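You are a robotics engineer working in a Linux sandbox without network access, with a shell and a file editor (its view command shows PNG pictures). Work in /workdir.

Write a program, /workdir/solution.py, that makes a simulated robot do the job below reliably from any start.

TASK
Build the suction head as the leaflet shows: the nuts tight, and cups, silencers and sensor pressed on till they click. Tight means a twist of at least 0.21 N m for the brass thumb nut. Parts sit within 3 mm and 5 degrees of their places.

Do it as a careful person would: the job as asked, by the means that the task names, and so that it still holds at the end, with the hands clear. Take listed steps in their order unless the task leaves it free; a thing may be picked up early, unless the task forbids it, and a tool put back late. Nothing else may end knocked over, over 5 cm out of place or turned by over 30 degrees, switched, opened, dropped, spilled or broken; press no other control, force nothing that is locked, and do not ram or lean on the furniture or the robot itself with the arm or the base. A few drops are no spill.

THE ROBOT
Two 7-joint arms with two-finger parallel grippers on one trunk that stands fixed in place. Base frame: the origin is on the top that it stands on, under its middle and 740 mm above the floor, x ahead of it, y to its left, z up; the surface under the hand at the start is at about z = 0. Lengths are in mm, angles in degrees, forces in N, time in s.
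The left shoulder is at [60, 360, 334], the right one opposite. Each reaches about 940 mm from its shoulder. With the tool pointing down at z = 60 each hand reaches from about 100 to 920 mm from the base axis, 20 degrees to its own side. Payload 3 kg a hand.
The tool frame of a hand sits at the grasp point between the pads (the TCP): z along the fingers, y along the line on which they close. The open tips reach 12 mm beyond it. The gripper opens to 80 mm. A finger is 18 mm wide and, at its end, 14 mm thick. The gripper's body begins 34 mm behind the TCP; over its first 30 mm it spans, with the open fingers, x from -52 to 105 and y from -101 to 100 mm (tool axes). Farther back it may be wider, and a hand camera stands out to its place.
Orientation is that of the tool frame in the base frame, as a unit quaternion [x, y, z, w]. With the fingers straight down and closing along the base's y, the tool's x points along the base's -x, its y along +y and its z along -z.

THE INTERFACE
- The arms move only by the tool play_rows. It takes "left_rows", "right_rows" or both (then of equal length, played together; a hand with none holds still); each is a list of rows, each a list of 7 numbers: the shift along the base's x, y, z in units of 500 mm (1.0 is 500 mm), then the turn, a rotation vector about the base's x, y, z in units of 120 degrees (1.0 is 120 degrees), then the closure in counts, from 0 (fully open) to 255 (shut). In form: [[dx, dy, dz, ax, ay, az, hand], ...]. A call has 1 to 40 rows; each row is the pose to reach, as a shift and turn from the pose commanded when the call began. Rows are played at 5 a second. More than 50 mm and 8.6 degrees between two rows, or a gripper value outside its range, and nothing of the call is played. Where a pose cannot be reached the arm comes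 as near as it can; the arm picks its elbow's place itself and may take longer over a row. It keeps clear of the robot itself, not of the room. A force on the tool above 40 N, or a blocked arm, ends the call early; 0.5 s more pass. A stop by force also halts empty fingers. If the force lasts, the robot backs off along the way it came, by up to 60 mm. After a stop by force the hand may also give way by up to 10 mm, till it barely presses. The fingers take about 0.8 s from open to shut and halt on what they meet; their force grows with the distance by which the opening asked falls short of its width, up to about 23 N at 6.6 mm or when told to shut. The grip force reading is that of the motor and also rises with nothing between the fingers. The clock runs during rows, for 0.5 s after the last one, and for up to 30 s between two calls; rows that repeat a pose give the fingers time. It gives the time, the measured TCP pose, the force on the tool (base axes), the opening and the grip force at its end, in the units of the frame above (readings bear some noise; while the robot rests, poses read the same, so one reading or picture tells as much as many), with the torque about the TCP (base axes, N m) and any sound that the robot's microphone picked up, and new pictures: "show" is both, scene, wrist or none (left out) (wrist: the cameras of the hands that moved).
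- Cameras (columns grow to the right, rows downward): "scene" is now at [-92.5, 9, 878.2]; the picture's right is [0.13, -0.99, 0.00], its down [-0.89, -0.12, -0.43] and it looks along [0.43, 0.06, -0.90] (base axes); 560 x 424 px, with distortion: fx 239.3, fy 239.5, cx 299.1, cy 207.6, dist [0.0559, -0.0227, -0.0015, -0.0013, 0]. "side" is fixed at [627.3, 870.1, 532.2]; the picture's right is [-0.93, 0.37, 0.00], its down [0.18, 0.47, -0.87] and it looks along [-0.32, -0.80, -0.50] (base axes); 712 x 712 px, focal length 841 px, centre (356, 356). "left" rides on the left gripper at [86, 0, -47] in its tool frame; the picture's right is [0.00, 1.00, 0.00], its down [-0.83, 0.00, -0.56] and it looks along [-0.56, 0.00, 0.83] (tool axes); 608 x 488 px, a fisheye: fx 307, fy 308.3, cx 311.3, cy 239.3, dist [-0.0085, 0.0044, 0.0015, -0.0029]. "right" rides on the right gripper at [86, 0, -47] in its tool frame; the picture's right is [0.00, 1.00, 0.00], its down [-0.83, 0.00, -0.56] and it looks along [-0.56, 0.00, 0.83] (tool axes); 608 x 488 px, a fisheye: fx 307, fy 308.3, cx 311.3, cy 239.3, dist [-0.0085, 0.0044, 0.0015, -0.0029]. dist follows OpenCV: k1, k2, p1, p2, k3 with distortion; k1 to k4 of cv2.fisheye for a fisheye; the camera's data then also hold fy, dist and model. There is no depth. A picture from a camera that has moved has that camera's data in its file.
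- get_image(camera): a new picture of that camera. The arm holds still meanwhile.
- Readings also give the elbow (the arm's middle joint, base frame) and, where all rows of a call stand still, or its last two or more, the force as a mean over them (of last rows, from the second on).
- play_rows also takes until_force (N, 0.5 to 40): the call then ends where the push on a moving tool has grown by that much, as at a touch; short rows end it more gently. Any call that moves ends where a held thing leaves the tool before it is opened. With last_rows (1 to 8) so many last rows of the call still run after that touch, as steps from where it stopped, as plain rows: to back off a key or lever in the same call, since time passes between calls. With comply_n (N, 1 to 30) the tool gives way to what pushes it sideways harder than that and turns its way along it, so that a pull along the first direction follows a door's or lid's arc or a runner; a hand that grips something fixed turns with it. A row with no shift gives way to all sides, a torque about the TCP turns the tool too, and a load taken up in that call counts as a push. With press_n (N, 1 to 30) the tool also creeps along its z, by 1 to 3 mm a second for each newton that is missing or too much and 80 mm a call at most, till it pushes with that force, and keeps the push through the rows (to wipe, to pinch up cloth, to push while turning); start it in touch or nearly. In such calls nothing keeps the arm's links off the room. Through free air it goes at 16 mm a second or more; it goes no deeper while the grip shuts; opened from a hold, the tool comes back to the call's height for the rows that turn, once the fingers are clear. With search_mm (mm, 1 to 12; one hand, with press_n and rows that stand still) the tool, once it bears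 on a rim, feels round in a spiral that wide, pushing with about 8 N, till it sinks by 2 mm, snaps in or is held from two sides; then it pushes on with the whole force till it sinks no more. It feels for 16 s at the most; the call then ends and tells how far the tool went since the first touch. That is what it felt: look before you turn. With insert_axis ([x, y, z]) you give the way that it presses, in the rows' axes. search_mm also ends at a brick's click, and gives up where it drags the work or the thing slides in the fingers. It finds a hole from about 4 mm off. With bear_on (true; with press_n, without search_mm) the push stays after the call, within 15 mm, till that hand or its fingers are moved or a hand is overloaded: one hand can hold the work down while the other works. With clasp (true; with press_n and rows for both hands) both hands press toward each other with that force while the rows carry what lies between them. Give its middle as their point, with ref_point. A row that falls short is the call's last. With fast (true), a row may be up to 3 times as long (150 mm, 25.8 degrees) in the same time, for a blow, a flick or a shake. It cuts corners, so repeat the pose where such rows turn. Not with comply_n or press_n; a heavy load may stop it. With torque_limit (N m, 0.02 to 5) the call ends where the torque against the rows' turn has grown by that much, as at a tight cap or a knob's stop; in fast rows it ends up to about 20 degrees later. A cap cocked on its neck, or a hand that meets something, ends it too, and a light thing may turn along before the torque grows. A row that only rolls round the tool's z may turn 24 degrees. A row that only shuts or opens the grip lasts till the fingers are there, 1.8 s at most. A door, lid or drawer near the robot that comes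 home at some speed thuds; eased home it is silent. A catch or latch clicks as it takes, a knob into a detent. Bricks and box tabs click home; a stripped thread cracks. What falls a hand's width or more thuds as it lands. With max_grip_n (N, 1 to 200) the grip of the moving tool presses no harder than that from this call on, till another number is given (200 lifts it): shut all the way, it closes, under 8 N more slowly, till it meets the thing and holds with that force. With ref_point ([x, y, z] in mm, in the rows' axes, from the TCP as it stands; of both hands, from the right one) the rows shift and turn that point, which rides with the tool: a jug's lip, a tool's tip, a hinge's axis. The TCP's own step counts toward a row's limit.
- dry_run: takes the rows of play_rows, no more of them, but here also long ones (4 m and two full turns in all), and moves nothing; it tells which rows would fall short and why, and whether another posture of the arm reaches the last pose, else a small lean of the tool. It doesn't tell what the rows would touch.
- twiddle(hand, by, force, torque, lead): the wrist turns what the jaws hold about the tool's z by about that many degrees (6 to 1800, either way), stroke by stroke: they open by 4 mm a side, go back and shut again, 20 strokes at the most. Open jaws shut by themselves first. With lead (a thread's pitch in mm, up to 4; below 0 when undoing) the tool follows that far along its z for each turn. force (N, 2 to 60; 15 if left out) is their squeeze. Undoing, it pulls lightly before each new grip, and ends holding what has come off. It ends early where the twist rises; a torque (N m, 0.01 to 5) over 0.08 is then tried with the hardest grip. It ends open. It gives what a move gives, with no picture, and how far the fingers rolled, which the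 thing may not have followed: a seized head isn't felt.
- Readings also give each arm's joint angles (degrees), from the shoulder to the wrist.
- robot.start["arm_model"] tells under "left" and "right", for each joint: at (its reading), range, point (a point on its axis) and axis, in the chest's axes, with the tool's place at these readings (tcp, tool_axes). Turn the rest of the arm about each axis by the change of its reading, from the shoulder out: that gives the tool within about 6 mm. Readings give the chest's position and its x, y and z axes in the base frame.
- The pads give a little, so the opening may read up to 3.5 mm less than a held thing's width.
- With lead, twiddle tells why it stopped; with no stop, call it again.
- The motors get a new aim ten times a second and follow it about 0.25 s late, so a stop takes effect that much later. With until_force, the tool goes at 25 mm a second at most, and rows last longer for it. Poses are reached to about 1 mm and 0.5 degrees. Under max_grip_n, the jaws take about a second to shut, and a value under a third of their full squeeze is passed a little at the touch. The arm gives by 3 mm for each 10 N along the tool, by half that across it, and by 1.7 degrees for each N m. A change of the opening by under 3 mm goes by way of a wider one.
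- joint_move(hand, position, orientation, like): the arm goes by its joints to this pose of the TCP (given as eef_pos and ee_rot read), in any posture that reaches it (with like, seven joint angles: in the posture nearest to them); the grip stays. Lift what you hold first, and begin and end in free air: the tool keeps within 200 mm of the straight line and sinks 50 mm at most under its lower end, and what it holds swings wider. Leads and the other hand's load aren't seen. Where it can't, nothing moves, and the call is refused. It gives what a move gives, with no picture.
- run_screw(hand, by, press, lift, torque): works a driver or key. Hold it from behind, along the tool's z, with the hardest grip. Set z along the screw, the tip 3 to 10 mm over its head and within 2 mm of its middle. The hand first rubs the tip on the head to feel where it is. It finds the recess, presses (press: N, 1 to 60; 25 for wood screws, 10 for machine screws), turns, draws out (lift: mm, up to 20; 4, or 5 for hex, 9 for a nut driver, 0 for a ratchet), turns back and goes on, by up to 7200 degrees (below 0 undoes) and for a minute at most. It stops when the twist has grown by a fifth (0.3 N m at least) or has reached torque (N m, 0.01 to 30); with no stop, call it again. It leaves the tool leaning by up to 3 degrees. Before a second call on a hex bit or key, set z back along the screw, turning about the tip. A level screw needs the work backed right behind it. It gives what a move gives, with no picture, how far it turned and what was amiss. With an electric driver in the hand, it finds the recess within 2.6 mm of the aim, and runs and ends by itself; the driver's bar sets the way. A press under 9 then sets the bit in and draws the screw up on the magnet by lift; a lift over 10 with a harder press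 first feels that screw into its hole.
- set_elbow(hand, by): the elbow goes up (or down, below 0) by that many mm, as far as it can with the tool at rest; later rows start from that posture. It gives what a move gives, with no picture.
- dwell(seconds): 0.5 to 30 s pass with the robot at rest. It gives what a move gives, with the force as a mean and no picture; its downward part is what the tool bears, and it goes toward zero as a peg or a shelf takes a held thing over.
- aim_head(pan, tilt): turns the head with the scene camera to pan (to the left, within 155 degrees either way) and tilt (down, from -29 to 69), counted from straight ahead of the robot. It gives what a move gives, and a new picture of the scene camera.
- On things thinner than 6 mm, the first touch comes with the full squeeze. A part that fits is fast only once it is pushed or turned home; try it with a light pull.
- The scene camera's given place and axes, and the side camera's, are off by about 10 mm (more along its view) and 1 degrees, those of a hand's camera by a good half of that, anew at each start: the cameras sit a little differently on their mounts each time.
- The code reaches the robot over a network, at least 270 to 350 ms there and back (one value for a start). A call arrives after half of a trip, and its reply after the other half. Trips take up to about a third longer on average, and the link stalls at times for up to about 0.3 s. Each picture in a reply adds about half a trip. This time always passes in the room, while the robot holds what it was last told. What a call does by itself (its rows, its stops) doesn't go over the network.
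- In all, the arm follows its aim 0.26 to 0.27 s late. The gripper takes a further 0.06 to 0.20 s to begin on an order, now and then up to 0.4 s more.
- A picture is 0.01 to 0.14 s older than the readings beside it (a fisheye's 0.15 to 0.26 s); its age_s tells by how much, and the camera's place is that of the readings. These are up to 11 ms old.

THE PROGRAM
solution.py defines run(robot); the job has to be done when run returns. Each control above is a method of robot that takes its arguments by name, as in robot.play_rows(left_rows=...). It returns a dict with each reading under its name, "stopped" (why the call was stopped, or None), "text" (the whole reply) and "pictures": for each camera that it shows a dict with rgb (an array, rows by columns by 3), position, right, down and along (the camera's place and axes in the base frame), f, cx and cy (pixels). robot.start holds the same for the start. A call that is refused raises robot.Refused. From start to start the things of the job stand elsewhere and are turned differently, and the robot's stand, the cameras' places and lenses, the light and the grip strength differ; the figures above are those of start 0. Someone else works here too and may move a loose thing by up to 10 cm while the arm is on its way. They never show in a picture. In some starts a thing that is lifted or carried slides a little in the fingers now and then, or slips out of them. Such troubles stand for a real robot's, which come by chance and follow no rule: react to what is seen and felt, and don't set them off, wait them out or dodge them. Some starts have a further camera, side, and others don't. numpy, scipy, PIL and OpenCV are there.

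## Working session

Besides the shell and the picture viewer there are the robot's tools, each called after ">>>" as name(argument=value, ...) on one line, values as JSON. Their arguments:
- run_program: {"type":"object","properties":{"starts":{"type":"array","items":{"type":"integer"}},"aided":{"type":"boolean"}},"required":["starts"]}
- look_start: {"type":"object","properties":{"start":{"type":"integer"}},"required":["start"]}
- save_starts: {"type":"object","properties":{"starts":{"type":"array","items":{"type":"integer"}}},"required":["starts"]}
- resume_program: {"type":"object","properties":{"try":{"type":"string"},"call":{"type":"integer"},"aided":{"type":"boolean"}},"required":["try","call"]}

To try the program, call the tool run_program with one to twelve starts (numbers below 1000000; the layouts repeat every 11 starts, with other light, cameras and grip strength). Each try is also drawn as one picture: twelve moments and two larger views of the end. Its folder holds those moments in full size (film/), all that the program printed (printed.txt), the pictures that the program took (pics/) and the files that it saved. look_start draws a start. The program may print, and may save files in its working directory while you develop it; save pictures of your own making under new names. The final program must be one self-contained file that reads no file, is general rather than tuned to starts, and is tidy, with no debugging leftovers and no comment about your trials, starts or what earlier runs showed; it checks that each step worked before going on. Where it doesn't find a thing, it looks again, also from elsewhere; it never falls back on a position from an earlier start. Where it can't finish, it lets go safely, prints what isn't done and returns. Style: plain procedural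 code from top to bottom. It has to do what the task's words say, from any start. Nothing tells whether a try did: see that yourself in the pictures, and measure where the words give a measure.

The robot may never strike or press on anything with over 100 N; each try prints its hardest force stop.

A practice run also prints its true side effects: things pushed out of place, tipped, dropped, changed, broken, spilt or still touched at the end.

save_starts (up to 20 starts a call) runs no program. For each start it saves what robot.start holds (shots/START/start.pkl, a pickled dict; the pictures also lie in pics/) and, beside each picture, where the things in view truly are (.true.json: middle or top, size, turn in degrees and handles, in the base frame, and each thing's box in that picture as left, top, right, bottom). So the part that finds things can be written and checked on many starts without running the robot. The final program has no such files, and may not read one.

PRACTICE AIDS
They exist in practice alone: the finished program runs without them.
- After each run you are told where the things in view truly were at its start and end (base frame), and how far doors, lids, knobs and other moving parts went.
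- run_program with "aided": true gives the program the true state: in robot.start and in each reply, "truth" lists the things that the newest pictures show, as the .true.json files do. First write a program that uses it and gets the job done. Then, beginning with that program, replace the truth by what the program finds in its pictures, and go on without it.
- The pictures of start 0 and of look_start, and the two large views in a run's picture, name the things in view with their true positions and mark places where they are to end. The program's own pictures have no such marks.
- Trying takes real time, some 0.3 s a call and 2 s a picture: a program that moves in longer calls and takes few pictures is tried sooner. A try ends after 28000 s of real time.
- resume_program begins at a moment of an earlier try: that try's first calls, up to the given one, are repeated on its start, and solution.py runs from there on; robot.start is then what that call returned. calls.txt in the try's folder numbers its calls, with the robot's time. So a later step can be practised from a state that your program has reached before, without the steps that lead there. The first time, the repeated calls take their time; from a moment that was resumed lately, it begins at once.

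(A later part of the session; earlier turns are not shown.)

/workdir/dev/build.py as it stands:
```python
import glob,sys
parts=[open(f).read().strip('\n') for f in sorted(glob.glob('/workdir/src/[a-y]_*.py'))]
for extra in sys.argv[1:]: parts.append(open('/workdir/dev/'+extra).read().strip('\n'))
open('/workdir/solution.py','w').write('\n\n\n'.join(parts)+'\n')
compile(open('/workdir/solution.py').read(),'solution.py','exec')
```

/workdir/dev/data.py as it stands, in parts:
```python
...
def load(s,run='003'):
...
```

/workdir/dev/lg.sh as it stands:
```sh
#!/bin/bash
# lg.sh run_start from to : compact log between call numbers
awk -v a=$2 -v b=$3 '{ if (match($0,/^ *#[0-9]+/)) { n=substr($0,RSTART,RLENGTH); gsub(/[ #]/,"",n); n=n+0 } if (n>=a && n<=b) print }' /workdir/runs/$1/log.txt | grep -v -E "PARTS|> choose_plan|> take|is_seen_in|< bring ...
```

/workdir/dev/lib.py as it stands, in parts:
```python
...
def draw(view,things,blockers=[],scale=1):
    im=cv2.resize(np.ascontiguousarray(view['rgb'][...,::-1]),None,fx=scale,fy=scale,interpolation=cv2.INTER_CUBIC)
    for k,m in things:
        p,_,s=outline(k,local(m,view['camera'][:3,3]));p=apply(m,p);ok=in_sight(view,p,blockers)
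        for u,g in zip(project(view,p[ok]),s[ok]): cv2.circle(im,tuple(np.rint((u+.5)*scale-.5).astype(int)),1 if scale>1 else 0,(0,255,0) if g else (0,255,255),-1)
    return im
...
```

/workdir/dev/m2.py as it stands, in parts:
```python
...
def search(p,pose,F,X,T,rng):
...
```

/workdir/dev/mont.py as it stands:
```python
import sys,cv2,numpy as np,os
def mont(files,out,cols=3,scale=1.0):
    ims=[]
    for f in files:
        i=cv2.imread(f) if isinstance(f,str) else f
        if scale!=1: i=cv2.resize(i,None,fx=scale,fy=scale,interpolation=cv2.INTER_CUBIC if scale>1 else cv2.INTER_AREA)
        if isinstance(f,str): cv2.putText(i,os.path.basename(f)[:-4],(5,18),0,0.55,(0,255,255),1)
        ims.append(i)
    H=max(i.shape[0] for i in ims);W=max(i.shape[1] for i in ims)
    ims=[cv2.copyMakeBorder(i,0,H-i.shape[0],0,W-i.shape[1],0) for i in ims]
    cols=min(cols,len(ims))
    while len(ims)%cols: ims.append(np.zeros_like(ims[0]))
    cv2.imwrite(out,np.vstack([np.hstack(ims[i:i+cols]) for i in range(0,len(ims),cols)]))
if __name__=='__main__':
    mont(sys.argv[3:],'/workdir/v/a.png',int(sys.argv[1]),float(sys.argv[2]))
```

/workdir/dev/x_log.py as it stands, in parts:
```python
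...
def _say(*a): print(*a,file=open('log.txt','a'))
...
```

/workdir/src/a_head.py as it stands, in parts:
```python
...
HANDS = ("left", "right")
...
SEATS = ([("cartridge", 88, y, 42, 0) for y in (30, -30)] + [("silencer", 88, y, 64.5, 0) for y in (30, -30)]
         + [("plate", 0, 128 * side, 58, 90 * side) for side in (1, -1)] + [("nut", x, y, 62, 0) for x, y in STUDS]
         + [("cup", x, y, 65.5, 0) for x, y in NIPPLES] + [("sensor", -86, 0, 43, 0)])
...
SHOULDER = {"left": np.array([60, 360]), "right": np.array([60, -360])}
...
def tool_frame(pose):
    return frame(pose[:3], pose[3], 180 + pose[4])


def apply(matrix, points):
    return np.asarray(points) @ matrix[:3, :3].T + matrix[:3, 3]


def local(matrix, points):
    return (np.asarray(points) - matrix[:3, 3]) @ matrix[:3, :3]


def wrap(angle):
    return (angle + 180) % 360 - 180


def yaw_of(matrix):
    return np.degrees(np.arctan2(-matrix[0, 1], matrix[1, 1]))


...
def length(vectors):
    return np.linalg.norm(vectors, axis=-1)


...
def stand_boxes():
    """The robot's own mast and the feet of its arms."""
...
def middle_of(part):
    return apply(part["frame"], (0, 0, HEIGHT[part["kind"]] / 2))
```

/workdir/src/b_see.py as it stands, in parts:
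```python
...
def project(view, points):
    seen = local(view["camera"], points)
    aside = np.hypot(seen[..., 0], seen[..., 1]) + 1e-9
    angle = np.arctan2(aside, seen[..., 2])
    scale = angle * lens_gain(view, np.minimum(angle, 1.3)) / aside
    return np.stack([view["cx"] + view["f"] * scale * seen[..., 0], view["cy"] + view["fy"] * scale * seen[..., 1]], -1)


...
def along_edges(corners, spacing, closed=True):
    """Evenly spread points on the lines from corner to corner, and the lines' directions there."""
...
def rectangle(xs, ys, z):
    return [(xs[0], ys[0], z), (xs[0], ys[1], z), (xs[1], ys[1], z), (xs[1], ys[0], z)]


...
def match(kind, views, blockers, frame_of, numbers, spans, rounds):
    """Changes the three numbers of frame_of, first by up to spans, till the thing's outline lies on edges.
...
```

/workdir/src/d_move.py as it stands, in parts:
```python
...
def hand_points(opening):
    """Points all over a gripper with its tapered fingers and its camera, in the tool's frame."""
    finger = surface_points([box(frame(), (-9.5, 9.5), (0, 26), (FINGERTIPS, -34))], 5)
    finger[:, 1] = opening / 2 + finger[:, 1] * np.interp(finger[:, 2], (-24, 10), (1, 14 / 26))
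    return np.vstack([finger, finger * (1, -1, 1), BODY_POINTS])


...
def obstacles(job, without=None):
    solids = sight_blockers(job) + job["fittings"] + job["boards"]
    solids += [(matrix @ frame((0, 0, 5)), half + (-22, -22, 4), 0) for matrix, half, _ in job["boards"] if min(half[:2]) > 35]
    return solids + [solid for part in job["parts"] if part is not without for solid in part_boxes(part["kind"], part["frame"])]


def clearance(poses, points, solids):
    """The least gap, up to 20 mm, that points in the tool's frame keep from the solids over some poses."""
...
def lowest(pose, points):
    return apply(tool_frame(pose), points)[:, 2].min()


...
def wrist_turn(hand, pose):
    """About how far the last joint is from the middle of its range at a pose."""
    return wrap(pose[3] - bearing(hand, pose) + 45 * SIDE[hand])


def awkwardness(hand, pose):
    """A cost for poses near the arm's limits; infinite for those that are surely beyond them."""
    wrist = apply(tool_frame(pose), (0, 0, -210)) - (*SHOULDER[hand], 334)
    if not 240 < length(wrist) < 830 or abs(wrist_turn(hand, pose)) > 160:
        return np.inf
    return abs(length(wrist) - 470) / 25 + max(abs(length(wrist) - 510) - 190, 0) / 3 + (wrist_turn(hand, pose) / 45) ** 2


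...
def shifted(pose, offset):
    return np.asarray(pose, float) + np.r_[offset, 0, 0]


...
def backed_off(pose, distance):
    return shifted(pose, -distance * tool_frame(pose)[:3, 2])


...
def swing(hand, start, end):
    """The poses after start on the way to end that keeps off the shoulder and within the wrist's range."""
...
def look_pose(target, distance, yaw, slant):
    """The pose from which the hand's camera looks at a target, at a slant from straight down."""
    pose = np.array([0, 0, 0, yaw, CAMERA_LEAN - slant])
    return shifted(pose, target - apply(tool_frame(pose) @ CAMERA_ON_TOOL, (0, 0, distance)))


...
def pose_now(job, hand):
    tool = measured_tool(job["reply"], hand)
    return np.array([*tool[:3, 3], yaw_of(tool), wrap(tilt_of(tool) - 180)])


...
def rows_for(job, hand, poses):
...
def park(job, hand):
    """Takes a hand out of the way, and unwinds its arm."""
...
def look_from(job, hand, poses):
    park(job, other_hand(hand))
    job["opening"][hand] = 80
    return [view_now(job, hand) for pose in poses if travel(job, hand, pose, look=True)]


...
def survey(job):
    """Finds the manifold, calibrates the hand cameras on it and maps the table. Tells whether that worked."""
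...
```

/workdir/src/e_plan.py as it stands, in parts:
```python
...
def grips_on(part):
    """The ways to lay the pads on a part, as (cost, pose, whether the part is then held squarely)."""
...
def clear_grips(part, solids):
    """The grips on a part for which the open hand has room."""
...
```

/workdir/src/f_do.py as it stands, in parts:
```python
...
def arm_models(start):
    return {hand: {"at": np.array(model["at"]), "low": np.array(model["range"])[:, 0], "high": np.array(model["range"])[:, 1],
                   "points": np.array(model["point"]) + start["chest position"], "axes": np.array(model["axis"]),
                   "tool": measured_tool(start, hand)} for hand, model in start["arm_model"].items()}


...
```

View /workdir/runs/018_start14/film.png

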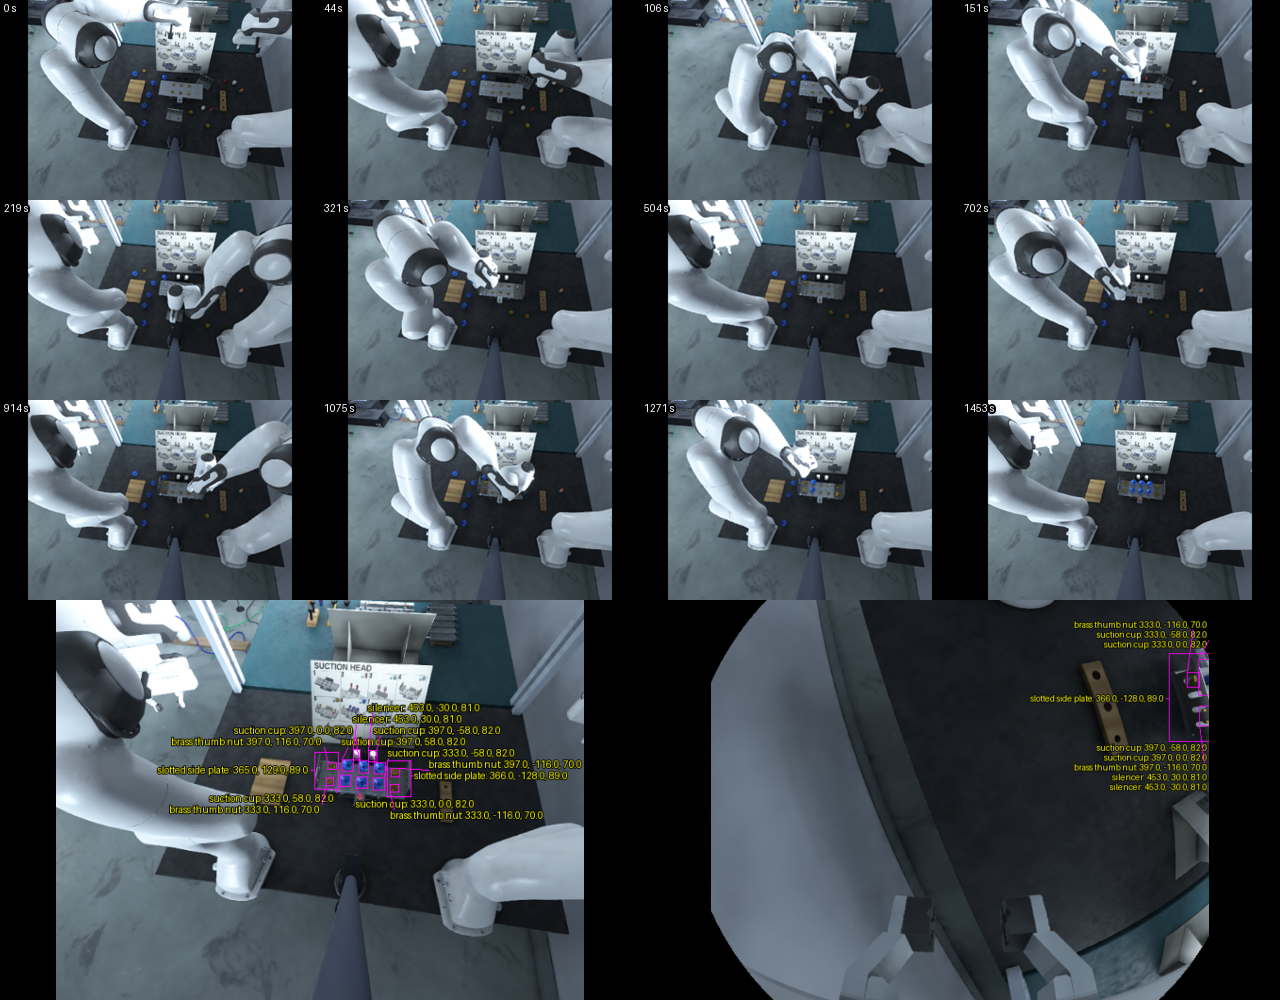

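```bash
cd /workdir; cat > dev/sm.py <<'EOF'
"""summary of anything unusual in a run's log"""
import sys,re,glob
for d in sys.argv[1:]:
  for f in sorted(glob.glob('/workdir/runs/%s*/log.txt'%d)):
    print('==',f.split('/')[-2]); n=0; out=[];sc={};cur=''
    for l in open(f):
        l=l.strip(); m=re.match(r'#(\d+)',l)
        if m: n=int(m.group(1))
        if l.startswith('> bring'): cur=l.split()[2].split('@')[0]
        if l.startswith('< seat_score'): sc.setdefault(cur,[]).append(l.split()[2][1:])
        if l.startswith('> final_check'): cur='final'
        if l.startswith('< gap_under'): sc.setdefault('gap',[]).append(l.split()[2][:-1])
        if 'search_mm' in l: sc.setdefault('search',[]).append('%s#%d'%(cur[:3],n))
        if 'joint_move' in l: sc.setdefault('jm',[]).append(str(n))
        if l.startswith('< choose_plan plan') and 'table' in l: sc.setdefault('table',[]).append('%s#%d'%(cur[:3],n))
        if re.match(r'< (take None|choose_plan None|press_in False|start_thread False|tighten False|survey False)|> (look_again|put_aside|search_ev|nudge)',l) or re.search(r'REFUSED|passed its limit|blocked|thud|crack|pop|Traceback|left the|slip|no longer',l):
            l=re.sub(r' \((left|right) hand\)','',l).replace(', ',' ').replace("'until_force'",'uf').replace('the force on the tool passed its limit','LIMIT')
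            out.append('%d %s %s'%(n,cur[:4],re.sub(r'^#\d+ t\d+ ','',l)[:150]))
    print('; '.join(k+' '+' '.join(v) for k,v in sc.items())); print('\n'.join(out))
EOF
python dev/sm.py 018
```

```text
== 018_start13
jm 3 107 375; table car#21 nut#107 cup#437; cartridge .51 .52; silencer .74 .81; plate .38 .48; gap 0.5 0.3 0.3 0.4; nut .47 .57 .60 .60; search nut#292 cup#385 cup#410 cup#458; cup .57 .69 .68 .43 .68
14 sens < choose_plan None cpu 1.1
167 nut r 1  [283.0 -65.9 78.0] 113.7 -0.1 op 25.5 F [-0.7 -0.6 0.3] M-0.11 row 1: LIMIT
354 cup < choose_plan None cpu 4.5
362 cup < choose_plan None cpu 1.9
421 cup < choose_plan None cpu 2.0
469 cup < choose_plan None cpu 1.9
== 018_start14
cartridge .55 .54; search car#33 cup#499 cup#522 cup#571; silencer .79 .78; plate .54 .57; jm 83 189 526; table nut#91 nut#189 cup#539; gap 0.5 0.3 0.4 0.4; nut .54 .49 .52 .63; cup .73 .73 .71 .65 .70 .62; sensor .64
102 nut < choose_plan None cpu 2.4
180 nut l 1  [396.4 117.9 81.5] -68.8 0.2 op 25.5 F [0.2 -0.8 -1.2] M0.19 row 1: LIMIT a
282 nut l 2  [332.6 119.1 78.5] -79.6 -0.4 op 26.8 F [0.9 -0.4 0.7]  row 1: LIMIT a
327 nut l 2  [333.0 117.3 76.8] -79.6 -0.2 op 26.6 F [0.9 -0.1 0.7]  row 1: LIMIT a
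342 nut l 2  [332.8 118.0 78.6] -79.9 -0.2 op 26.9 F [0.4 -0.2 0.5]  row 1: LIMIT a
357 nut l 2  [332.5 119.4 78.2] -79.8 0.2 op 26.6 F [0.2 -0.3 0.1]  row 1: LIMIT a
359 nut l 1  [332.8 117.6 82.1] -84.7 0.2 op 27.2 F [0.6 -0.7 0.1]  row 1: LIMIT a
== 018_start21
table car#13 sil#56 nut#233 cup#436 cup#448 cup#498 cup#511 cup#555 cup#595 sen#621; cartridge .55 .56; silencer .79 .79; plate .49 .45; gap 0.4 0.4 0.3 0.5; nut .21 .23 .57 .58; jm 433 578 646; search cup#472 cup#531 sen#642; cup .45 .48 .70 .50 .63 .49; sensor .64
284 nut r 1  [397.1 -316.6 84.2] 92.9 0.1 op 26.7 F [-3.7 -1.7 6.7]  row 1: LIMIT
289 nut r 1  [397.0 -316.2 84.2] 95.3 -0.1 op 26.4 F [-3.2 -0.5 7.1]  row 1: LIMIT
297 nut r 1  [396.9 -316.4 84.1] 86.2 -0.2 op 26.7 F [-3.9 -1.6 5.5]  row 1: LIMIT
302 nut r 1  [397.0 -315.6 84.0] 94.6 0.2 op 26.9 F [-3.0 0.7 6.3]  row 1: LIMIT
312 nut r 1  [397.1 -315.9 84.1] 78.6 -0.1 op 26.6 F [-2.6 -1.0 2.7]  row 1: LIMIT
457 cup > look_again  cup@[200.5 -3.1 16.5] s0.25
507 cup > look_again  cup@[537.7 280.6 16.5] s0.24
540 cup < choose_plan None cpu 1.7
576 cup < take None  cup@[260.7 20.7 16.5] s0.72
607 cup l 20  [187.0 -121.9 60.9] 0.2 51.4 op 55.3 F [-1.2 -0.2 -0.5]  row 2: LIMIT a   PIC
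608 cup < take None  cup@[159.4 -121.2 16.5] s0.63
```

```bash
cd /workdir; dev/lg.sh 018_start13 158 180 120; echo; dev/lg.sh 018_start14 272 292 120; echo;  dev/lg.sh 018_start21 278 292 120; echo; dev/lg.sh 018_start21 603 612 160
```

```text
#158 t465 r 1 [283.1 -66.8 85.2] 110.1 0.2 op 26.9 F [-0.6 -1.8 7.9] 
#159 t466 r 1 [283.1 -66.8 85.1] 103.9 0.1 op 26.9 F [-3.5 -5.9 15.7] 
#160 t467 r 1 [282.9 -66.6 84.7] 98.3 -0.1 op 26.9 F [-1.0 -10.1 20.9] 
#161 t468 r 1 [282.8 -66.4 84.0] 91.9 0.0 op 26.9 F [-1.9 -10.6 21.9] 
#162 t469 r 1 [282.8 -66.4 84.0] 86.0 0.1 op 26.9 F [-1.3 -9.5 21.5] 
#163 t470 r 1 [282.8 -66.0 84.0] 80.2 -0.1 op 26.3 F [-4.7 -7.7 24.1] M0.13 
#164 t473 r 2 [282.8 -66.1 83.9] 80.0 -0.1 op 34.8 F [-0.2 0.3 0.0] 
#165 t475 r 6 [283.1 -65.0 76.9] 115.9 0.1 op 34.8 F [1.0 -0.1 0.7] 
#166 t476 r 2 [282.6 -65.2 76.8] 115.6 0.0 op 26.5 F [-2.3 -0.7 0.2] 
#167 t478 r 1 [283.0 -65.9 78.0] 113.7 -0.1 op 25.5 F [-0.7 -0.6 0.3] M-0.11 row 1: the force on the tool passed its lim
#168 t479 r 2 [283.0 -65.9 77.9] 113.7 -0.1 op 35.6 F [0.5 0.8 -0.1] 
#169 t480 r 2 [282.9 -65.9 83.8] 116.1 0.1 op 35.6 F [-0.2 0.8 0.5] 
#170 t482 r 2 [282.9 -65.7 83.8] 116.1 0.1 op 25.3 F [0.0 1.1 0.7] 
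#171 t483 r 1 [282.9 -65.7 83.8] 113.2 0.1 op 25.3 F [1.4 0.4 0.4] 
#172 t484 r 1 [283.0 -65.7 83.8] 110.4 0.1 op 25.3 F [-1.6 4.1 0.4] M0.16 
#173 t486 r 1 [283.0 -65.7 83.8] 107.0 -0.3 op 25.3 F [-0.1 5.9 2.2] M0.14 
#174 t487 r 1 [283.0 -65.7 83.8] 104.0 -0.3 op 25.3 F [-3.4 10.3 1.4] M0.15 
#175 t488 r 1 [283.0 -65.7 83.8] 101.3 -0.2 op 25.3 F [-1.7 9.5 3.5] M0.28 
#176 t489 r 1 [283.0 -65.8 83.7] 98.2 0.0 op 25.3 F [-1.9 11.3 3.1] M0.32 
#177 t490 r 1 [283.1 -65.9 83.7] 94.9 -0.0 op 25.3 F [-4.5 13.1 3.8] M0.35 
#178 t491 r 1 [283.1 -66.0 83.7] 92.3 0.2 op 25.3 F [-0.5 10.8 2.8] M0.52 
< twist_nut True 
< tighten True 
#179 t493 r 2 [283.1 -66.0 83.6] 92.3 0.1 op 35.3 F [-0.7 -0.8 0.3] 
#180 t495 r 6 [281.9 -71.2 126.4] 91.0 0.6 op 35.3 F [-0.9 0.5 0.0] PIC
> seat_score () nut@[283.0 -66.3 70.0]
< seat_score 0.47 
> bring nut@[358.0 -389.8 8.0] s0.65 nut@[347.0 -66.3 70.0]
< choose_plan plan(right seat grip [358.0 -389.8 20.0 30.0 0.0] end [347.0 -66.3 82.0 130.0 0.0]) 

#272 t723 l 1 [332.7 114.7 84.9] -94.9 -0.4 op 27.0 F [16.7 3.7 -4.6] M0.13 
#273 t724 l 1 [332.7 114.8 84.9] -98.0 0.1 op 27.2 F [10.7 0.6 2.2] M0.14 
#274 t725 l 1 [332.7 115.2 84.7] -101.3 -0.1 op 26.8 F [11.0 0.1 4.0] 
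#275 t726 l 1 [332.9 115.3 84.2] -104.3 0.1 op 26.4 F [10.2 0.2 8.2] 
#276 t727 l 1 [332.8 115.4 84.1] -106.6 0.0 op 26.3 F [9.2 0.7 11.4] 
#277 t728 l 1 [332.9 115.7 84.2] -110.4 0.1 op 25.9 F [8.5 -1.8 10.0] 
#278 t729 l 1 [333.0 116.0 84.2] -112.7 -0.2 op 25.3 F [8.2 -0.9 15.1] 
#279 t730 l 1 [333.0 116.0 84.2] -115.6 0.3 op 25.5 F [10.6 -0.9 15.5] M0.24 
#280 t732 l 2 [333.0 116.0 84.2] -115.6 0.3 op 35.6 F [-0.4 0.8 0.8] 
#281 t734 l 6 [328.5 118.4 77.8] -80.3 -0.3 op 36.1 F [3.5 -1.0 0.3] 
#282 t736 l 2 [332.6 119.1 78.5] -79.6 -0.4 op 26.8 F [0.9 -0.4 0.7] row 1: the force on the tool passed its limit a 
#283 t737 l 1 [332.7 118.4 79.7] -82.6 0.4 op 27.5 F [4.7 4.1 -11.5] M0.16 
#284 t738 l 1 [332.9 116.8 83.6] -86.2 -0.2 op 27.0 F [6.8 4.8 -12.6] M0.14 
#285 t739 l 1 [332.8 115.9 84.4] -88.9 0.1 op 27.3 F [6.6 8.0 -10.5] M0.14 
#286 t740 l 1 [332.9 115.4 84.7] -91.9 -0.2 op 27.3 F [4.1 7.0 -6.5] 
#287 t741 l 1 [332.8 114.6 84.4] -95.0 -0.2 op 27.3 F [3.7 5.0 -4.2] 
#288 t742 l 1 [332.8 114.5 84.5] -98.0 0.3 op 27.0 F [3.6 1.8 -1.0] 
#289 t743 l 1 [332.9 115.4 84.6] -101.2 -0.4 op 26.8 F [1.6 -2.4 3.0] 
#290 t744 l 1 [333.0 115.8 84.5] -104.1 0.2 op 26.7 F [1.6 -1.6 5.4] 
#291 t745 l 1 [333.0 115.9 84.3] -106.7 0.1 op 26.1 F [1.8 -0.4 7.2] 
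#292 t746 l 1 [332.8 115.6 84.2] -110.4 -0.3 op 25.8 F [3.3 1.0 11.6] 

#278 t814 r 12 {uf: 3} [398.2 -315.6 90.3] 89.8 -0.1 op 9.3 F [-1.2 0.4 1.1] row 12: FORCE 
#279 t816 r 1 [396.0 -316.8 102.9] 89.8 0.0 op 9.2 F [-0.2 0.1 0.2] 
< gap_under_nut 0.30 
> twist_nut right [396.9 -315.9 88.0 90.0 0.0]
#280 t817 r 2 [395.9 -316.9 103.3] 89.8 0.1 op 35.2 F [-0.4 -0.4 0.0] 
#281 t820 r 5 [397.3 -315.2 84.2] 100.4 -0.1 op 35.2 F [0.2 0.3 -0.3] 
#282 t821 r 2 [396.8 -315.2 84.2] 100.6 -0.2 op 26.0 F [-4.0 -0.8 4.5] M0.14 
#283 t822 r 1 [397.1 -316.2 84.2] 94.3 0.3 op 26.7 F [-11.0 -1.8 21.2] M0.22 
#284 t823 r 1 [397.1 -316.6 84.2] 92.9 0.1 op 26.7 F [-3.7 -1.7 6.7] row 1: the force on the tool passed its limit 
#285 t825 r 2 [397.1 -316.6 84.2] 92.9 0.1 op 35.1 F [1.4 -0.1 -0.1] 
#286 t827 r 2 [396.6 -315.7 84.1] 100.0 0.1 op 35.1 F [-1.5 -0.4 0.0] 
#287 t828 r 2 [396.8 -315.4 84.4] 100.0 0.1 op 25.8 F [1.3 0.7 0.8] 
#288 t829 r 1 [396.9 -315.9 84.4] 97.5 -0.0 op 26.4 F [-6.3 1.8 15.2] M0.26 
#289 t830 r 1 [397.0 -316.2 84.2] 95.3 -0.1 op 26.4 F [-3.2 -0.5 7.1] row 1: the force on the tool passed its limit 
#290 t832 r 2 [397.0 -316.1 84.2] 95.4 -0.1 op 35.7 F [-0.1 -0.1 0.1] 
#291 t834 r 2 [397.2 -316.2 83.2] 100.2 -0.1 op 35.7 F [1.0 0.7 -0.7] 
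#292 t835 r 2 [397.2 -316.2 83.2] 100.3 -0.1 op 26.5 F [1.4 -0.4 -0.2] 

#603 t1511 l 12 {uf: 2.5} [164.5 -121.8 33.5] -0.2 50.2 op 36.0 F [0.4 -0.1 1.8] row 12: FORCE 
#604 t1512 l 2 [164.4 -121.8 33.5] -0.2 50.2 op 49.4 F [-0.3 1.5 0.5] 
#605 t1514 l 6 [187.0 -122.0 57.3] 0.2 51.3 op 49.4 F [-21.3 -9.4 -12.1] M0.51 PIC
< set_down None 
> bring cup@[159.4 -121.2 16.5] s0.63 cup@[397.0 -199.9 82.0]
< choose_plan plan(left seat grip [159.4 -121.2 27.0 285.0 0.0] end [397.0 -199.9 92.5 315.0 0.0]) 
#607 t1518 l 20 [187.0 -121.9 60.9] 0.2 51.4 op 55.3 F [-1.2 -0.2 -0.5] row 2: the force on the tool passed its limit a PIC
#608 t1524 l 25 [400.6 590.5 311.1] 20.0 25.0 op 55.3 F [0.6 0.5 0.4] 
< take None cup@[159.4 -121.2 16.5] s0.63
> bring cup@[159.4 -121.2 16.5] s0.63 cup@[397.0 -199.9 82.0]
< choose_plan plan(left seat grip [159.4 -121.2 27.0 255.0 0.0] end [397.0 -199.9 92.5 225.0 0.0]) 
#610 t1531 l 25 [159.1 -120.7 76.7] -105.2 -0.0 op 55.3 F [-0.2 -0.2 -0.3] PIC
#611 t1533 l 6 {uf: 6} [160.3 -123.4 50.1] -105.2 -0.0 op 55.3 F [0.2 -0.1 -0.2] 
#612 t1535 l 6 {uf: 4} [160.3 -122.3 27.7] -104.7 0.0 op 55.3 F [0.2 -0.6 -0.3] 
```

```bash
cd /workdir; cat > dev/jj.py <<'EOF'
import pickle,sys,numpy as np
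C=pickle.load(open(f'/workdir/runs/{sys.argv[1]}/calls.pkl','rb'));a,b=int(sys.argv[2]),int(sys.argv[3])
for n,name,kw,r in C:
    if a<=n<=b and name=='play_rows':
        h='left' if 'left_rows' in kw else 'right'
        print(n,r[h+'_eef_pos'],r[h+'_joint angles'],r[h+'_elbow'],r[h+'_moment'],r[h+'_finger_force'],r['stopped'] if len(sys.argv)>4 else '')
EOF
python dev/jj.py 018_start21 279 289; python dev/jj.py 018_start21 602 608 1; python -c "
import pickle
C=pickle.load(open('/workdir/runs/018_start21/calls.pkl','rb'));print(C[0][3]['arm_model']['left']['range'])"; ls runs/018_start21/film; ls runs/018_start21/pics | grep png | tail -15
```

```text
279 [396.0, -316.8, 102.9] [118.9, 10.6, -103.1, 165.5, 31.7, 19.9, -104.5] [110.2, -288.1, 646.3] [0.0, -0.02, 0.0] 0.0 
280 [395.9, -316.9, 103.3] [119.1, 10.8, -103.3, 165.5, 31.9, 20.1, -104.7] [110.9, -287.7, 645.1] [0.0, -0.01, 0.0] 0.1 
281 [397.3, -315.2, 84.2] [81.0, 4.1, -68.7, 166.0, 17.6, 12.9, -105.2] [142.7, -320.8, 644.1] [0.07, -0.03, 0.01] 0.1 
282 [396.8, -315.2, 84.2] [81.3, 4.0, -69.1, 166.0, 17.4, 13.0, -105.3] [146.9, -322.2, 646.8] [-0.02, 0.04, 0.14] 26.5 
283 [397.1, -316.2, 84.2] [83.1, 4.6, -70.6, 165.9, 18.0, 13.3, -99.4] [143.1, -313.6, 646.7] [0.01, 0.15, 0.22] 27.1 
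284 [397.1, -316.6, 84.2] [83.1, 4.4, -70.8, 165.9, 17.8, 13.4, -98.0] [142.2, -318.3, 646.8] [0.02, 0.18, 0.09] 26.8 
285 [397.1, -316.6, 84.2] [83.1, 4.4, -70.8, 165.9, 17.8, 13.3, -97.9] [144.9, -317.0, 645.5] [0.0, 0.01, -0.04] 0.1 
286 [396.6, -315.7, 84.1] [81.5, 3.9, -69.6, 166.1, 15.5, 13.1, -103.2] [145.4, -321.2, 646.5] [-0.02, 0.02, 0.0] 0.0 
287 [396.8, -315.4, 84.4] [81.5, 3.9, -69.6, 166.1, 15.6, 13.1, -103.2] [145.4, -321.2, 646.5] [-0.01, -0.08, 0.09] 26.6 
288 [396.9, -315.9, 84.4] [81.3, 4.0, -69.3, 166.0, 16.7, 13.2, -101.6] [143.8, -321.8, 647.6] [-0.03, 0.06, 0.26] 27.5 
289 [397.0, -316.2, 84.2] [81.2, 4.0, -69.3, 166.0, 16.9, 13.3, -99.8] [143.8, -321.8, 647.6] [-0.01, 0.01, 0.01] 26.8 
602 [162.4, -118.4, 63.6] [24.6, 40.3, 40.1, 123.3, 23.7, 52.5, 43.9] [268.2, 208.8, 534.3] [-0.01, -0.01, 0.02] 27.5 None
603 [164.5, -121.8, 33.5] [26.4, 44.8, 38.0, 121.1, 22.3, 50.3, 42.7] [278.2, 196.4, 514.1] [0.0, -0.01, -0.03] 26.9 stopped in row 12 (left hand): the force on the tool changed by as much as was asked; the commanded pose now lies on the row's line, as far along as the tool got
604 [164.4, -121.8, 33.5] [26.4, 44.8, 38.0, 121.1, 22.3, 50.3, 42.7] [278.2, 196.4, 514.1] [-0.01, 0.0, -0.03] 0.1 None
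605 [187.0, -122.0, 57.3] [23.9, 42.6, 38.4, 119.8, 22.8, 54.8, 42.2] [277.8, 207.7, 522.8] [-0.43, 0.29, 0.51] 0.0 None
607 [187.0, -121.9, 60.9] [23.6, 42.1, 38.7, 120.1, 23.1, 55.1, 42.1] [277.9, 207.8, 525.6] [-0.04, -0.05, 0.06] 0.1 stopped in row 2 (left hand): the force on the tool passed its limit at 40 N (the readings are from after the stop); the commanded pose is now the measured one
608 [400.6, 590.5, 311.1] [-33.9, -7.1, 2.2, 127.3, -4.8, 84.2, -10.2] [95.8, 382.6, 657.6] [-0.01, -0.01, 0.0] 0.1 None
[[-164.0, 164.0], [-99.0, 99.0], [-164.0, 164.0], [6.0, 174.0], [-164.0, 164.0], [-33.0, 179.0], [-209.0, 119.0]]
00_0s.png
01_41s.png
02_113s.png
03_162s.png
04_229s.png
05_374s.png
06_533s.png
07_832s.png
08_976s.png
09_1140s.png
10_1406s.png
11_1624s.png
642_left.png
648_left.png
656_left.png
661_left.png
664_left.png
666_left.png
669_left.png
673_left.png
679_left.png
682_right.png
687_right.png
690_right.png
692_right.png
698_right.png
704_right.png
```

```bash
cd /workdir; dev/lg.sh 018_start13 466 470 250 | tail -8; ls runs/018_start13/*.pkl | tail -3; cat > dev/t17.py <<'EOF'
from lib import *
job=pickle.load(open(sys.argv[1],'rb'));kind=sys.argv[2]
for part in job['parts']:
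    if part['kind']!=kind: continue
    print(middle_of(part),part['tilt'],yaw_of(part['frame']),part['score'])
    solids=obstacles(job,part);G=clear_grips(part,solids)
    for g in G: print(g['pose'].round(),'cost %.0f'%g['cost'],g['square'],[(round(min(awkwardness(h,g['pose']),999)),round(wrist_turn(h,g['pose'])),round(length(apply(tool_frame(g['pose']),(0,0,-210))-(*SHOULDER[h],334)))) for h in HANDS])
print([ (b[0][:2,3].round(),b[1].round()) for b in job['boards']])
EOF
cd dev; python t17.py ../runs/018_start13/job469.pkl cup | head -70
```

```text
#466 right hand would fall short: row 15 17 18 19 20 21 22 (row 15: the arm would meet the other arm; short by 39.0 mm and 5.0 degrees; another posture of the arm reaches the last pose)
#467 right hand would fall short: row 18 19 20 21 22 (row 18: the arm would meet the robot's body; short by 28.0 mm and 0.0 degrees; another posture of the arm reaches the last pose)
#468 right hand would fall short: row 15 16 17 18 19 20 21 22 (row 15: the arm would meet the other arm; short by 30.0 mm and 4.0 degrees; another posture of the arm reaches the last pose)
#469 right hand would fall short: row 15 16 17 18 19 20 21 22 (row 15: the arm would meet the other arm; short by 30.0 mm and 3.0 degrees; another posture of the arm reaches the last pose)
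< choose_plan None cpu 1.9 
< bring False cpu 1.9 
runs/018_start13/job421.pkl
runs/018_start13/job448.pkl
runs/018_start13/job460.pklTraceback (most recent call last):
  File "/workdir/dev/t17.py", line 2, in <module>
    job=pickle.load(open(sys.argv[1],'rb'));kind=sys.argv[2]
                    ~~~~^^^^^^^^^^^^^^^^^^
FileNotFoundError: [Errno 2] No such file or directory: '../runs/018_start13/job469.pkl'
```

```bash
cd /workdir/dev; python t17.py ../runs/018_start13/job460.pkl cup | awk 'NR==1||NR%3==0' | head -50; python jj.py 018_start13 1 1
```

```text
[184.58 335.33  16.4 ] 70 170.05 0.6058602000930614
[171. 338.  18. 170. -20.] cost 41 True [(999, -134, 220), (17, 44, 719)]
[175. 337.  29. 170. -20.] cost 24 True [(999, -134, 217), (17, 44, 717)]
[174. 337.  30. 170. -15.] cost 48 True [(999, -134, 199), (16, 44, 715)]
1 [422.1, 330.9, 360.3] [2.0, -10.8, 1.3, 124.5, 2.1, 100.4, 2.9] [83.5, 355.3, 659.6] [-0.01, 0.0, -0.03] 0.1 
```

View /workdir/runs/018_start13/film/11_1250s.png

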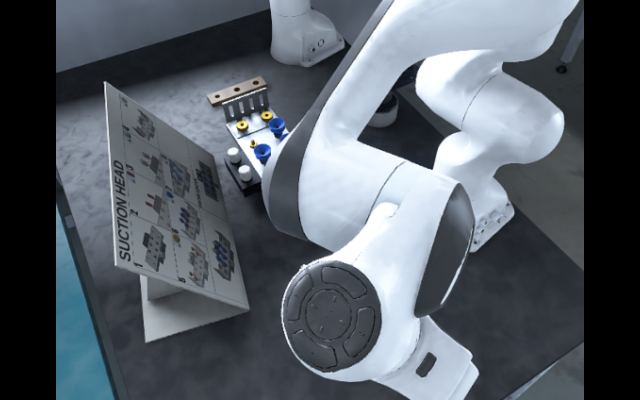

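```bash
cd /workdir/dev; python t17.py ../runs/018_start13/job460.pkl cup; cat > /tmp/q.py <<'EOF'
from lib import *
job=pickle.load(open('../runs/018_start13/job460.pkl','rb'))
print([(p['kind'],middle_of(p).round()) for p in job['parts']])
part=[p for p in job['parts'] if p['kind']=='cup'][0];solids=obstacles(job,part)
for c,pose,sq in grips_on(part):
    if abs(wrap(pose[3]+10))<5 and pose[4]>=35 and c in(-3,1):
        hp=hand_points(48)
        cl=[clearance([pose],hp,[s]) for s in solids];i=np.argmin(cl)
        print(pose.round(),'low %.1f'%lowest(pose,hp),'cl %.1f'%cl[i],solids[i][0][:3,3].round(),solids[i][1].round(),awkwardness('left',pose))
EOF
PYTHONPATH=. python /tmp/q.py
```

```text
[184.58 335.33  16.4 ] 70 170.05 0.6058602000930614
[176. 337.  29. 170. -25.] cost 46 True [(999, -134, 236), (18, 44, 720)]
[171. 338.  18. 170. -20.] cost 41 True [(999, -134, 220), (17, 44, 719)]
[172. 337.  22. 170. -20.] cost 21 True [(999, -134, 219), (17, 44, 718)]
[174. 337.  26. 170. -20.] cost 22 True [(999, -134, 218), (17, 44, 718)]
[175. 337.  29. 170. -20.] cost 24 True [(999, -134, 217), (17, 44, 717)]
[172. 337.  22. 170. -15.] cost 74 True [(999, -134, 201), (16, 44, 716)]
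[173. 337.  26. 170. -15.] cost 56 True [(999, -134, 200), (16, 44, 716)]
[174. 337.  30. 170. -15.] cost 48 True [(999, -134, 199), (16, 44, 715)]
[(array([297., 369.]), array([101.,  68.,   4.])), (array([ 284., -264.]), array([24., 82.,  7.]))]Traceback (most recent call last):
  File "/tmp/q.py", line 1, in <module>
    from lib import *
  File "/workdir/dev/lib.py", line 2, in <module>
    for _f in sorted(glob.glob('/workdir/src/[a-y]_*.py')): exec(compile(open(_f).read(),_f,'exec'))
                                                            ~~~~^^^^^^^^^^^^^^^^^^^^^^^^^^^^^^^^^^^^
  File "/workdir/src/a_head.py", line 9, in <module>
    import cv2
ModuleNotFoundError: No module named 'cv2'
```

```bash
cd /workdir/dev; cp /tmp/q.py q.py; echo "print([yaw_of(b[0]) for b in job['boards']])" >> q.py; python q.py; python - <<'EOF'
from mont import mont
import glob
f=sorted(glob.glob('/workdir/runs/018_start13/pics/*_left.png'));print(f[:9])
EOF
```

```text
[('cup', array([185., 335.,  16.])), ('sensor', array([397., -19.,  22.]))]
[170. 338.  19. 350.  35.] low 3.3 cl -24.9 [ 36. 360. 200.] [ 96.  78. 200.] 24.377230682524534
[173. 337.  22. 350.  35.] low 6.6 cl -22.6 [ 36. 360. 200.] [ 96.  78. 200.] 24.276825725690042
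[170. 338.  19. 350.  40.] low 3.4 cl -16.5 [ 36. 360. 200.] [ 96.  78. 200.] 17.669231047761805
[173. 337.  22. 350.  40.] low 6.5 cl -14.0 [ 36. 360. 200.] [ 96.  78. 200.] 17.449318447296314
[170. 338.  19. 350.  45.] low 3.7 cl -7.7 [ 36. 360. 200.] [ 96.  78. 200.] 11.034654607991893
[173. 337.  22. 350.  45.] low 6.5 cl -4.9 [ 36. 360. 200.] [ 96.  78. 200.] 10.702886176145112
[170. 338.  19. 350.  50.] low 4.1 cl -7.7 [297. 369.   9.] [79. 46.  8.] 6.790141865103948
[173. 337.  22. 350.  50.] low 6.7 cl -5.7 [297. 369.   9.] [79. 46.  8.] 6.7418120297159305
[170. 338.  19. 350.  55.] low 2.8 cl -7.5 [297. 369.   9.] [79. 46.  8.] 6.105649172229097
[173. 337.  22. 350.  55.] low 5.1 cl -5.2 [297. 369.   9.] [79. 46.  8.] 6.046656458425547
[np.float64(6.34019136428833), np.float64(90.0)]
['/workdir/runs/018_start13/pics/000_left.png', '/workdir/runs/018_start13/pics/001_left.png', '/workdir/runs/018_start13/pics/002_left.png', '/workdir/runs/018_start13/pics/005_left.png', '/workdir/runs/018_start13/pics/007_left.png', '/workdir/runs/018_start13/pics/008_left.png', '/workdir/runs/018_start13/pics/010_left.png', '/workdir/runs/018_start13/pics/011_left.png', '/workdir/runs/018_start13/pics/031_left.png']
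```

```bash
cd /workdir/dev; python - <<'EOF'
from mont import mont
import cv2
d='/workdir/runs/018_start13/pics/'
import os;print([f for f in os.listdir(d) if f.startswith('000') and f.endswith('png')])
mont([cv2.imread(d+'011_left.png'),cv2.resize(cv2.imread(d+'000_side.png'),(608,608))[120:]],'/workdir/v/a.png',2)
EOF
```

```text
['000_scene.png', '000_left.png', '000_right.png', '000_side.png']
```

View /workdir/v/a.png

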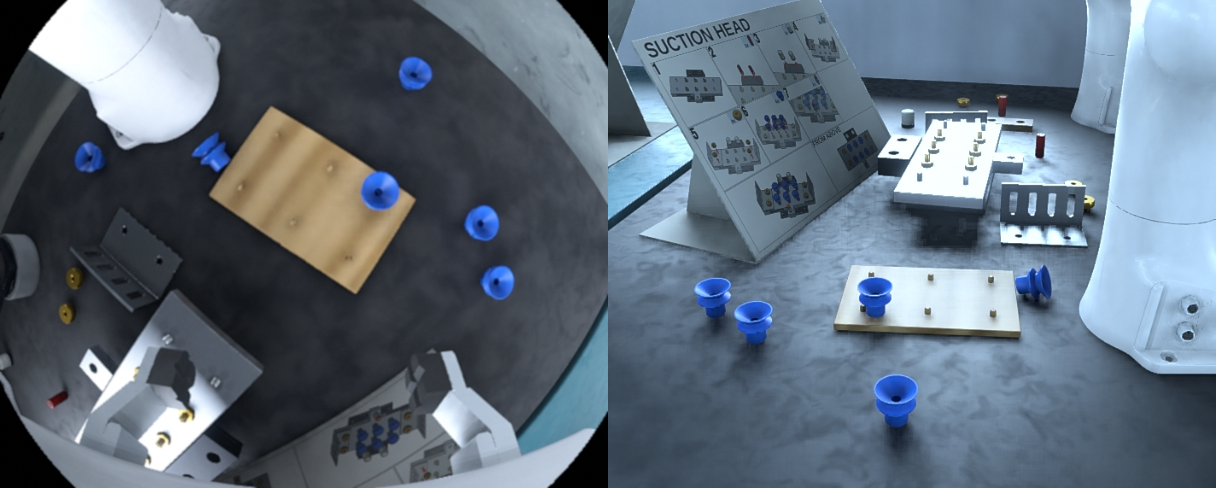

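```bash
cd /workdir; cat > dev/x_exp.py <<'EOF'
def _run(robot):
    job = {"robot": robot, "reply": robot.start, "sounds": "", "arms": arm_models(robot.start),
           "opening": {hand: 80 for hand in HANDS}, "mounts": {hand: np.zeros(6) for hand in HANDS},
           "fixed": stand_boxes(), "fittings": [], "boards": [], "parts": [], "failed": [],
           "seats": [{"kind": seat[0]} for seat in SEATS], "filled": []}
    survey(job)
    for h in HANDS: park(job,h)
    _pk.dump({k:({q:w for q,w in v.items() if q!='pictures'} if k=='reply' else v) for k,v in job.items() if k!='robot'},open('job.pkl','wb'))
    for h,L in (('left',[(176,337,25,350,p) for p in (35,40,45,50,55,60)]+[(176,337,25,y,45) for y in (330,10,30)]),('right',[(176,337,25,350,45),(176,337,25,330,45),(176,337,25,310,45),(176,337,29,170,-25),(176,337,29,150,-25)])):
        job['opening'][h]=50
        for pose in L:
            pose=np.array(pose,float);hv=backed_off(pose,50);up=shifted(hv,(0,0,60))
            way=swing(h,pose_now(job,h),up)+[hv,pose]
            _say(h,pose,robot.dry_run(**{h+'_rows':rows_for(job,h,way[-40:])})['text'][:200])
    sen=[p for p in job['parts'] if p['kind']=='sensor'][0];c=middle_of(sen);V=[]
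    for yaw,sl,d in ((-60,10,190),(-90,25,190),(0,0,190),(180,0,190),(120,20,200),(90,35,190),(60,0,190)):
        V+=look_from(job,'right',[look_pose(c,d,yaw,sl)])
    _pk.dump(V,open('views.pkl','wb'))
EOF
python dev/build.py x_log.py x_exp.py
```

```text
(no output)
```

>>> run_program(starts=[24], aided=true)

```text
start 24: the program ran to its end; ended at 97 s after 35 calls; force stops 0; side effects: none; picture: runs/019_start24/film.png
truly, at the start (base frame, mm): slotted side plate middle [176.0, 184.0, 31.0], turned -84.0 degrees; slotted side plate middle [332.0, -122.0, 31.0], turned -76.0 degrees; ejector cartridge middle [188.0, -113.0, 21.0], turned 20.0 degrees; ejector cartridge middle [270.0, -338.0, 21.0], turned -120.0 degrees; suction cup middle [523.0, 440.0, 17.0], turned -155.0 degrees; suction cup middle [292.0, 563.0, 17.0], turned 39.0 degrees; suction cup middle [461.0, 475.0, 17.0], turned 98.0 degrees; suction cup middle [184.0, 337.0, 15.0], turned -80.0 degrees; suction cup middle [40.0, 229.0, 17.0], turned -59.0 degrees; suction cup middle [348.0, 417.0, 25.0], turned 142.0 degrees; brass thumb nut middle [133.0, 33.0, 8.0], turned 15.0 degrees; brass thumb nut middle [118.0, 87.0, 8.0], turned 159.0 degrees; brass thumb nut middle [278.0, -438.0, 8.0], turned 52.0 degrees; brass thumb nut middle [357.0, -390.0, 8.0], turned -105.0 degrees; silencer middle [44.0, -200.0, 17.0], turned -119.0 degrees; silencer middle [446.0, -234.0, 17.0], turned 111.0 degrees
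truly, at the end (base frame, mm): slotted side plate middle [176.0, 184.0, 31.0], turned -84.0 degrees; slotted side plate middle [332.0, -122.0, 31.0], turned -76.0 degrees; ejector cartridge middle [188.0, -113.0, 21.0], turned 20.0 degrees; ejector cartridge middle [270.0, -338.0, 21.0], turned -120.0 degrees; suction cup middle [523.0, 440.0, 17.0], turned -155.0 degrees; suction cup middle [292.0, 563.0, 17.0], turned 39.0 degrees; suction cup middle [461.0, 475.0, 17.0], turned 98.0 degrees; suction cup middle [184.0, 337.0, 15.0], turned -80.0 degrees; suction cup middle [40.0, 229.0, 17.0], turned -59.0 degrees; suction cup middle [348.0, 417.0, 25.0], turned 142.0 degrees; brass thumb nut middle [133.0, 33.0, 8.0], turned 15.0 degrees; brass thumb nut middle [118.0, 87.0, 8.0], turned 159.0 degrees; brass thumb nut middle [278.0, -438.0, 8.0], turned 52.0 degrees; brass thumb nut middle [357.0, -390.0, 8.0], turned -105.0 degrees; silencer middle [44.0, -200.0, 17.0], turned -119.0 degrees; silencer middle [446.0, -234.0, 17.0], turned 111.0 degrees
```

```bash
cd /workdir; grep -E "^(left|right) " runs/019_start24/log.txt | cut -c1-200; cd dev; cat > q.py <<'EOF'
from lib import *
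job=pickle.load(open('../runs/019_start24/job.pkl','rb'));V=pickle.load(open('../runs/019_start24/views.pkl','rb'))
sen=[p for p in job['parts'] if p['kind']=='sensor'][0];print(local(job['base'],middle_of(sen)),job['base'][:3,3])
C=pickle.load(open('../runs/019_start24/calls.pkl','rb'))
print({str((t['name'],t['centre'],t.get('size'),t['tilt'])) for c in C for t in c[3].get('truth',[]) if 'sensor' in t['name'] or 'board' in t['name'] or t['tilt']>5})
print([(local(job['base'],b[0][:3,3]),yaw_of(b[0])) for b in job['fixed'][-2:]])
ims=[]
for v in V:
    u=project(v,middle_of(sen));im=draw(v,[('sensor',sen['frame'])],[],3)
    for xs,ys,zs in (((59,106),(-52,52),(34,64)),((-59,59),(-156,156),(44,58))):
        for z in zs:
            for q in project(v,apply(job['base'],along_edges(rectangle(xs,ys,z),4)[0])): cv2.circle(im,tuple(np.rint(q*3+1).astype(int)),1,(0,0,255),-1)
    ims.append(cv2.getRectSubPix(im,(420,420),tuple(float(a) for a in u*3)))
mont(ims,'/workdir/v/a.png',3)
EOF
python q.py
```

```text
left [176. 337.  25. 350.  35.] left hand would fall short: row 12 (row 12: the arm would meet the robot's body; short by 40.0 mm and 0.0 degrees; no clear posture reaches the last pose from here; it 
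left [176. 337.  25. 350.  40.] left hand would fall short: row 12 (row 12: the arm would meet the robot's body; short by 36.0 mm and 0.0 degrees; no clear posture reaches the last pose from here; it 
left [176. 337.  25. 350.  45.] left hand would fall short: row 12 (row 12: the arm would meet the robot's body; short by 25.0 mm and 0.0 degrees; no clear posture reaches the last pose from here; it 
left [176. 337.  25. 350.  50.] left hand would fall short: row 12 (row 12: the arm would meet the robot's body; short by 11.0 mm and 0.0 degrees; no clear posture reaches the last pose from here; it 
left [176. 337.  25. 350.  55.] every row is in reach
left [176. 337.  25. 350.  60.] every row is in reach
left [176. 337.  25. 330.  45.] left hand would fall short: row 13 (row 13: the arm would meet the robot's body; short by 30.0 mm and 0.0 degrees; no clear posture reaches the last pose from here; it 
left [176. 337.  25.  10.  45.] left hand would fall short: row 12 (row 12: the arm would meet the robot's body; short by 29.0 mm and 0.0 degrees; no clear posture reaches the last pose from here; it 
left [176. 337.  25.  30.  45.] left hand would fall short: row 12 (row 12: the arm would meet the robot's body; short by 32.0 mm and 0.0 degrees; no clear posture reaches the last pose from here)
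right [176. 337.  25. 350.  45.] right hand would fall short: row 27 (row 27: the arm would meet the robot's body; short by 25.0 mm and 0.0 degrees; no clear posture reaches the last pose from here; i
right [176. 337.  25. 330.  45.] right hand would fall short: row 27 (row 27: the arm would meet the robot's body; short by 29.0 mm and 0.0 degrees; no clear posture reaches the last pose from here; i
right [176. 337.  25. 310.  45.] right hand would fall short: row 27 (row 27: the arm would meet the robot's body; short by 37.0 mm and 0.0 degrees; no clear posture reaches the last pose from here)
right [176. 337.  29. 170. -25.] right hand would fall short: row 29, 31 (row 29: the arm would meet the other arm; short by 29.0 mm and 4.0 degrees; no clear posture reaches the last pose from here; 
right [176. 337.  29. 150. -25.] right hand would fall short: row 27, 29 (row 27: the arm would meet the other arm; short by 10.0 mm and 1.0 degrees; no clear posture reaches the last pose from here; 
[ 82.23 -69.12  22.5 ] [315.05  49.79   0.  ]
{"('suction cup', [184.0, 337.0, 15.0], [38.0, 38.0, 33.0], 70)"}
[(array([223.94,  -7.54, 132.07]), np.float64(-12.135770172045008)), (array([238.88, -10.75,   4.5 ]), np.float64(-12.135770172045008))]
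```

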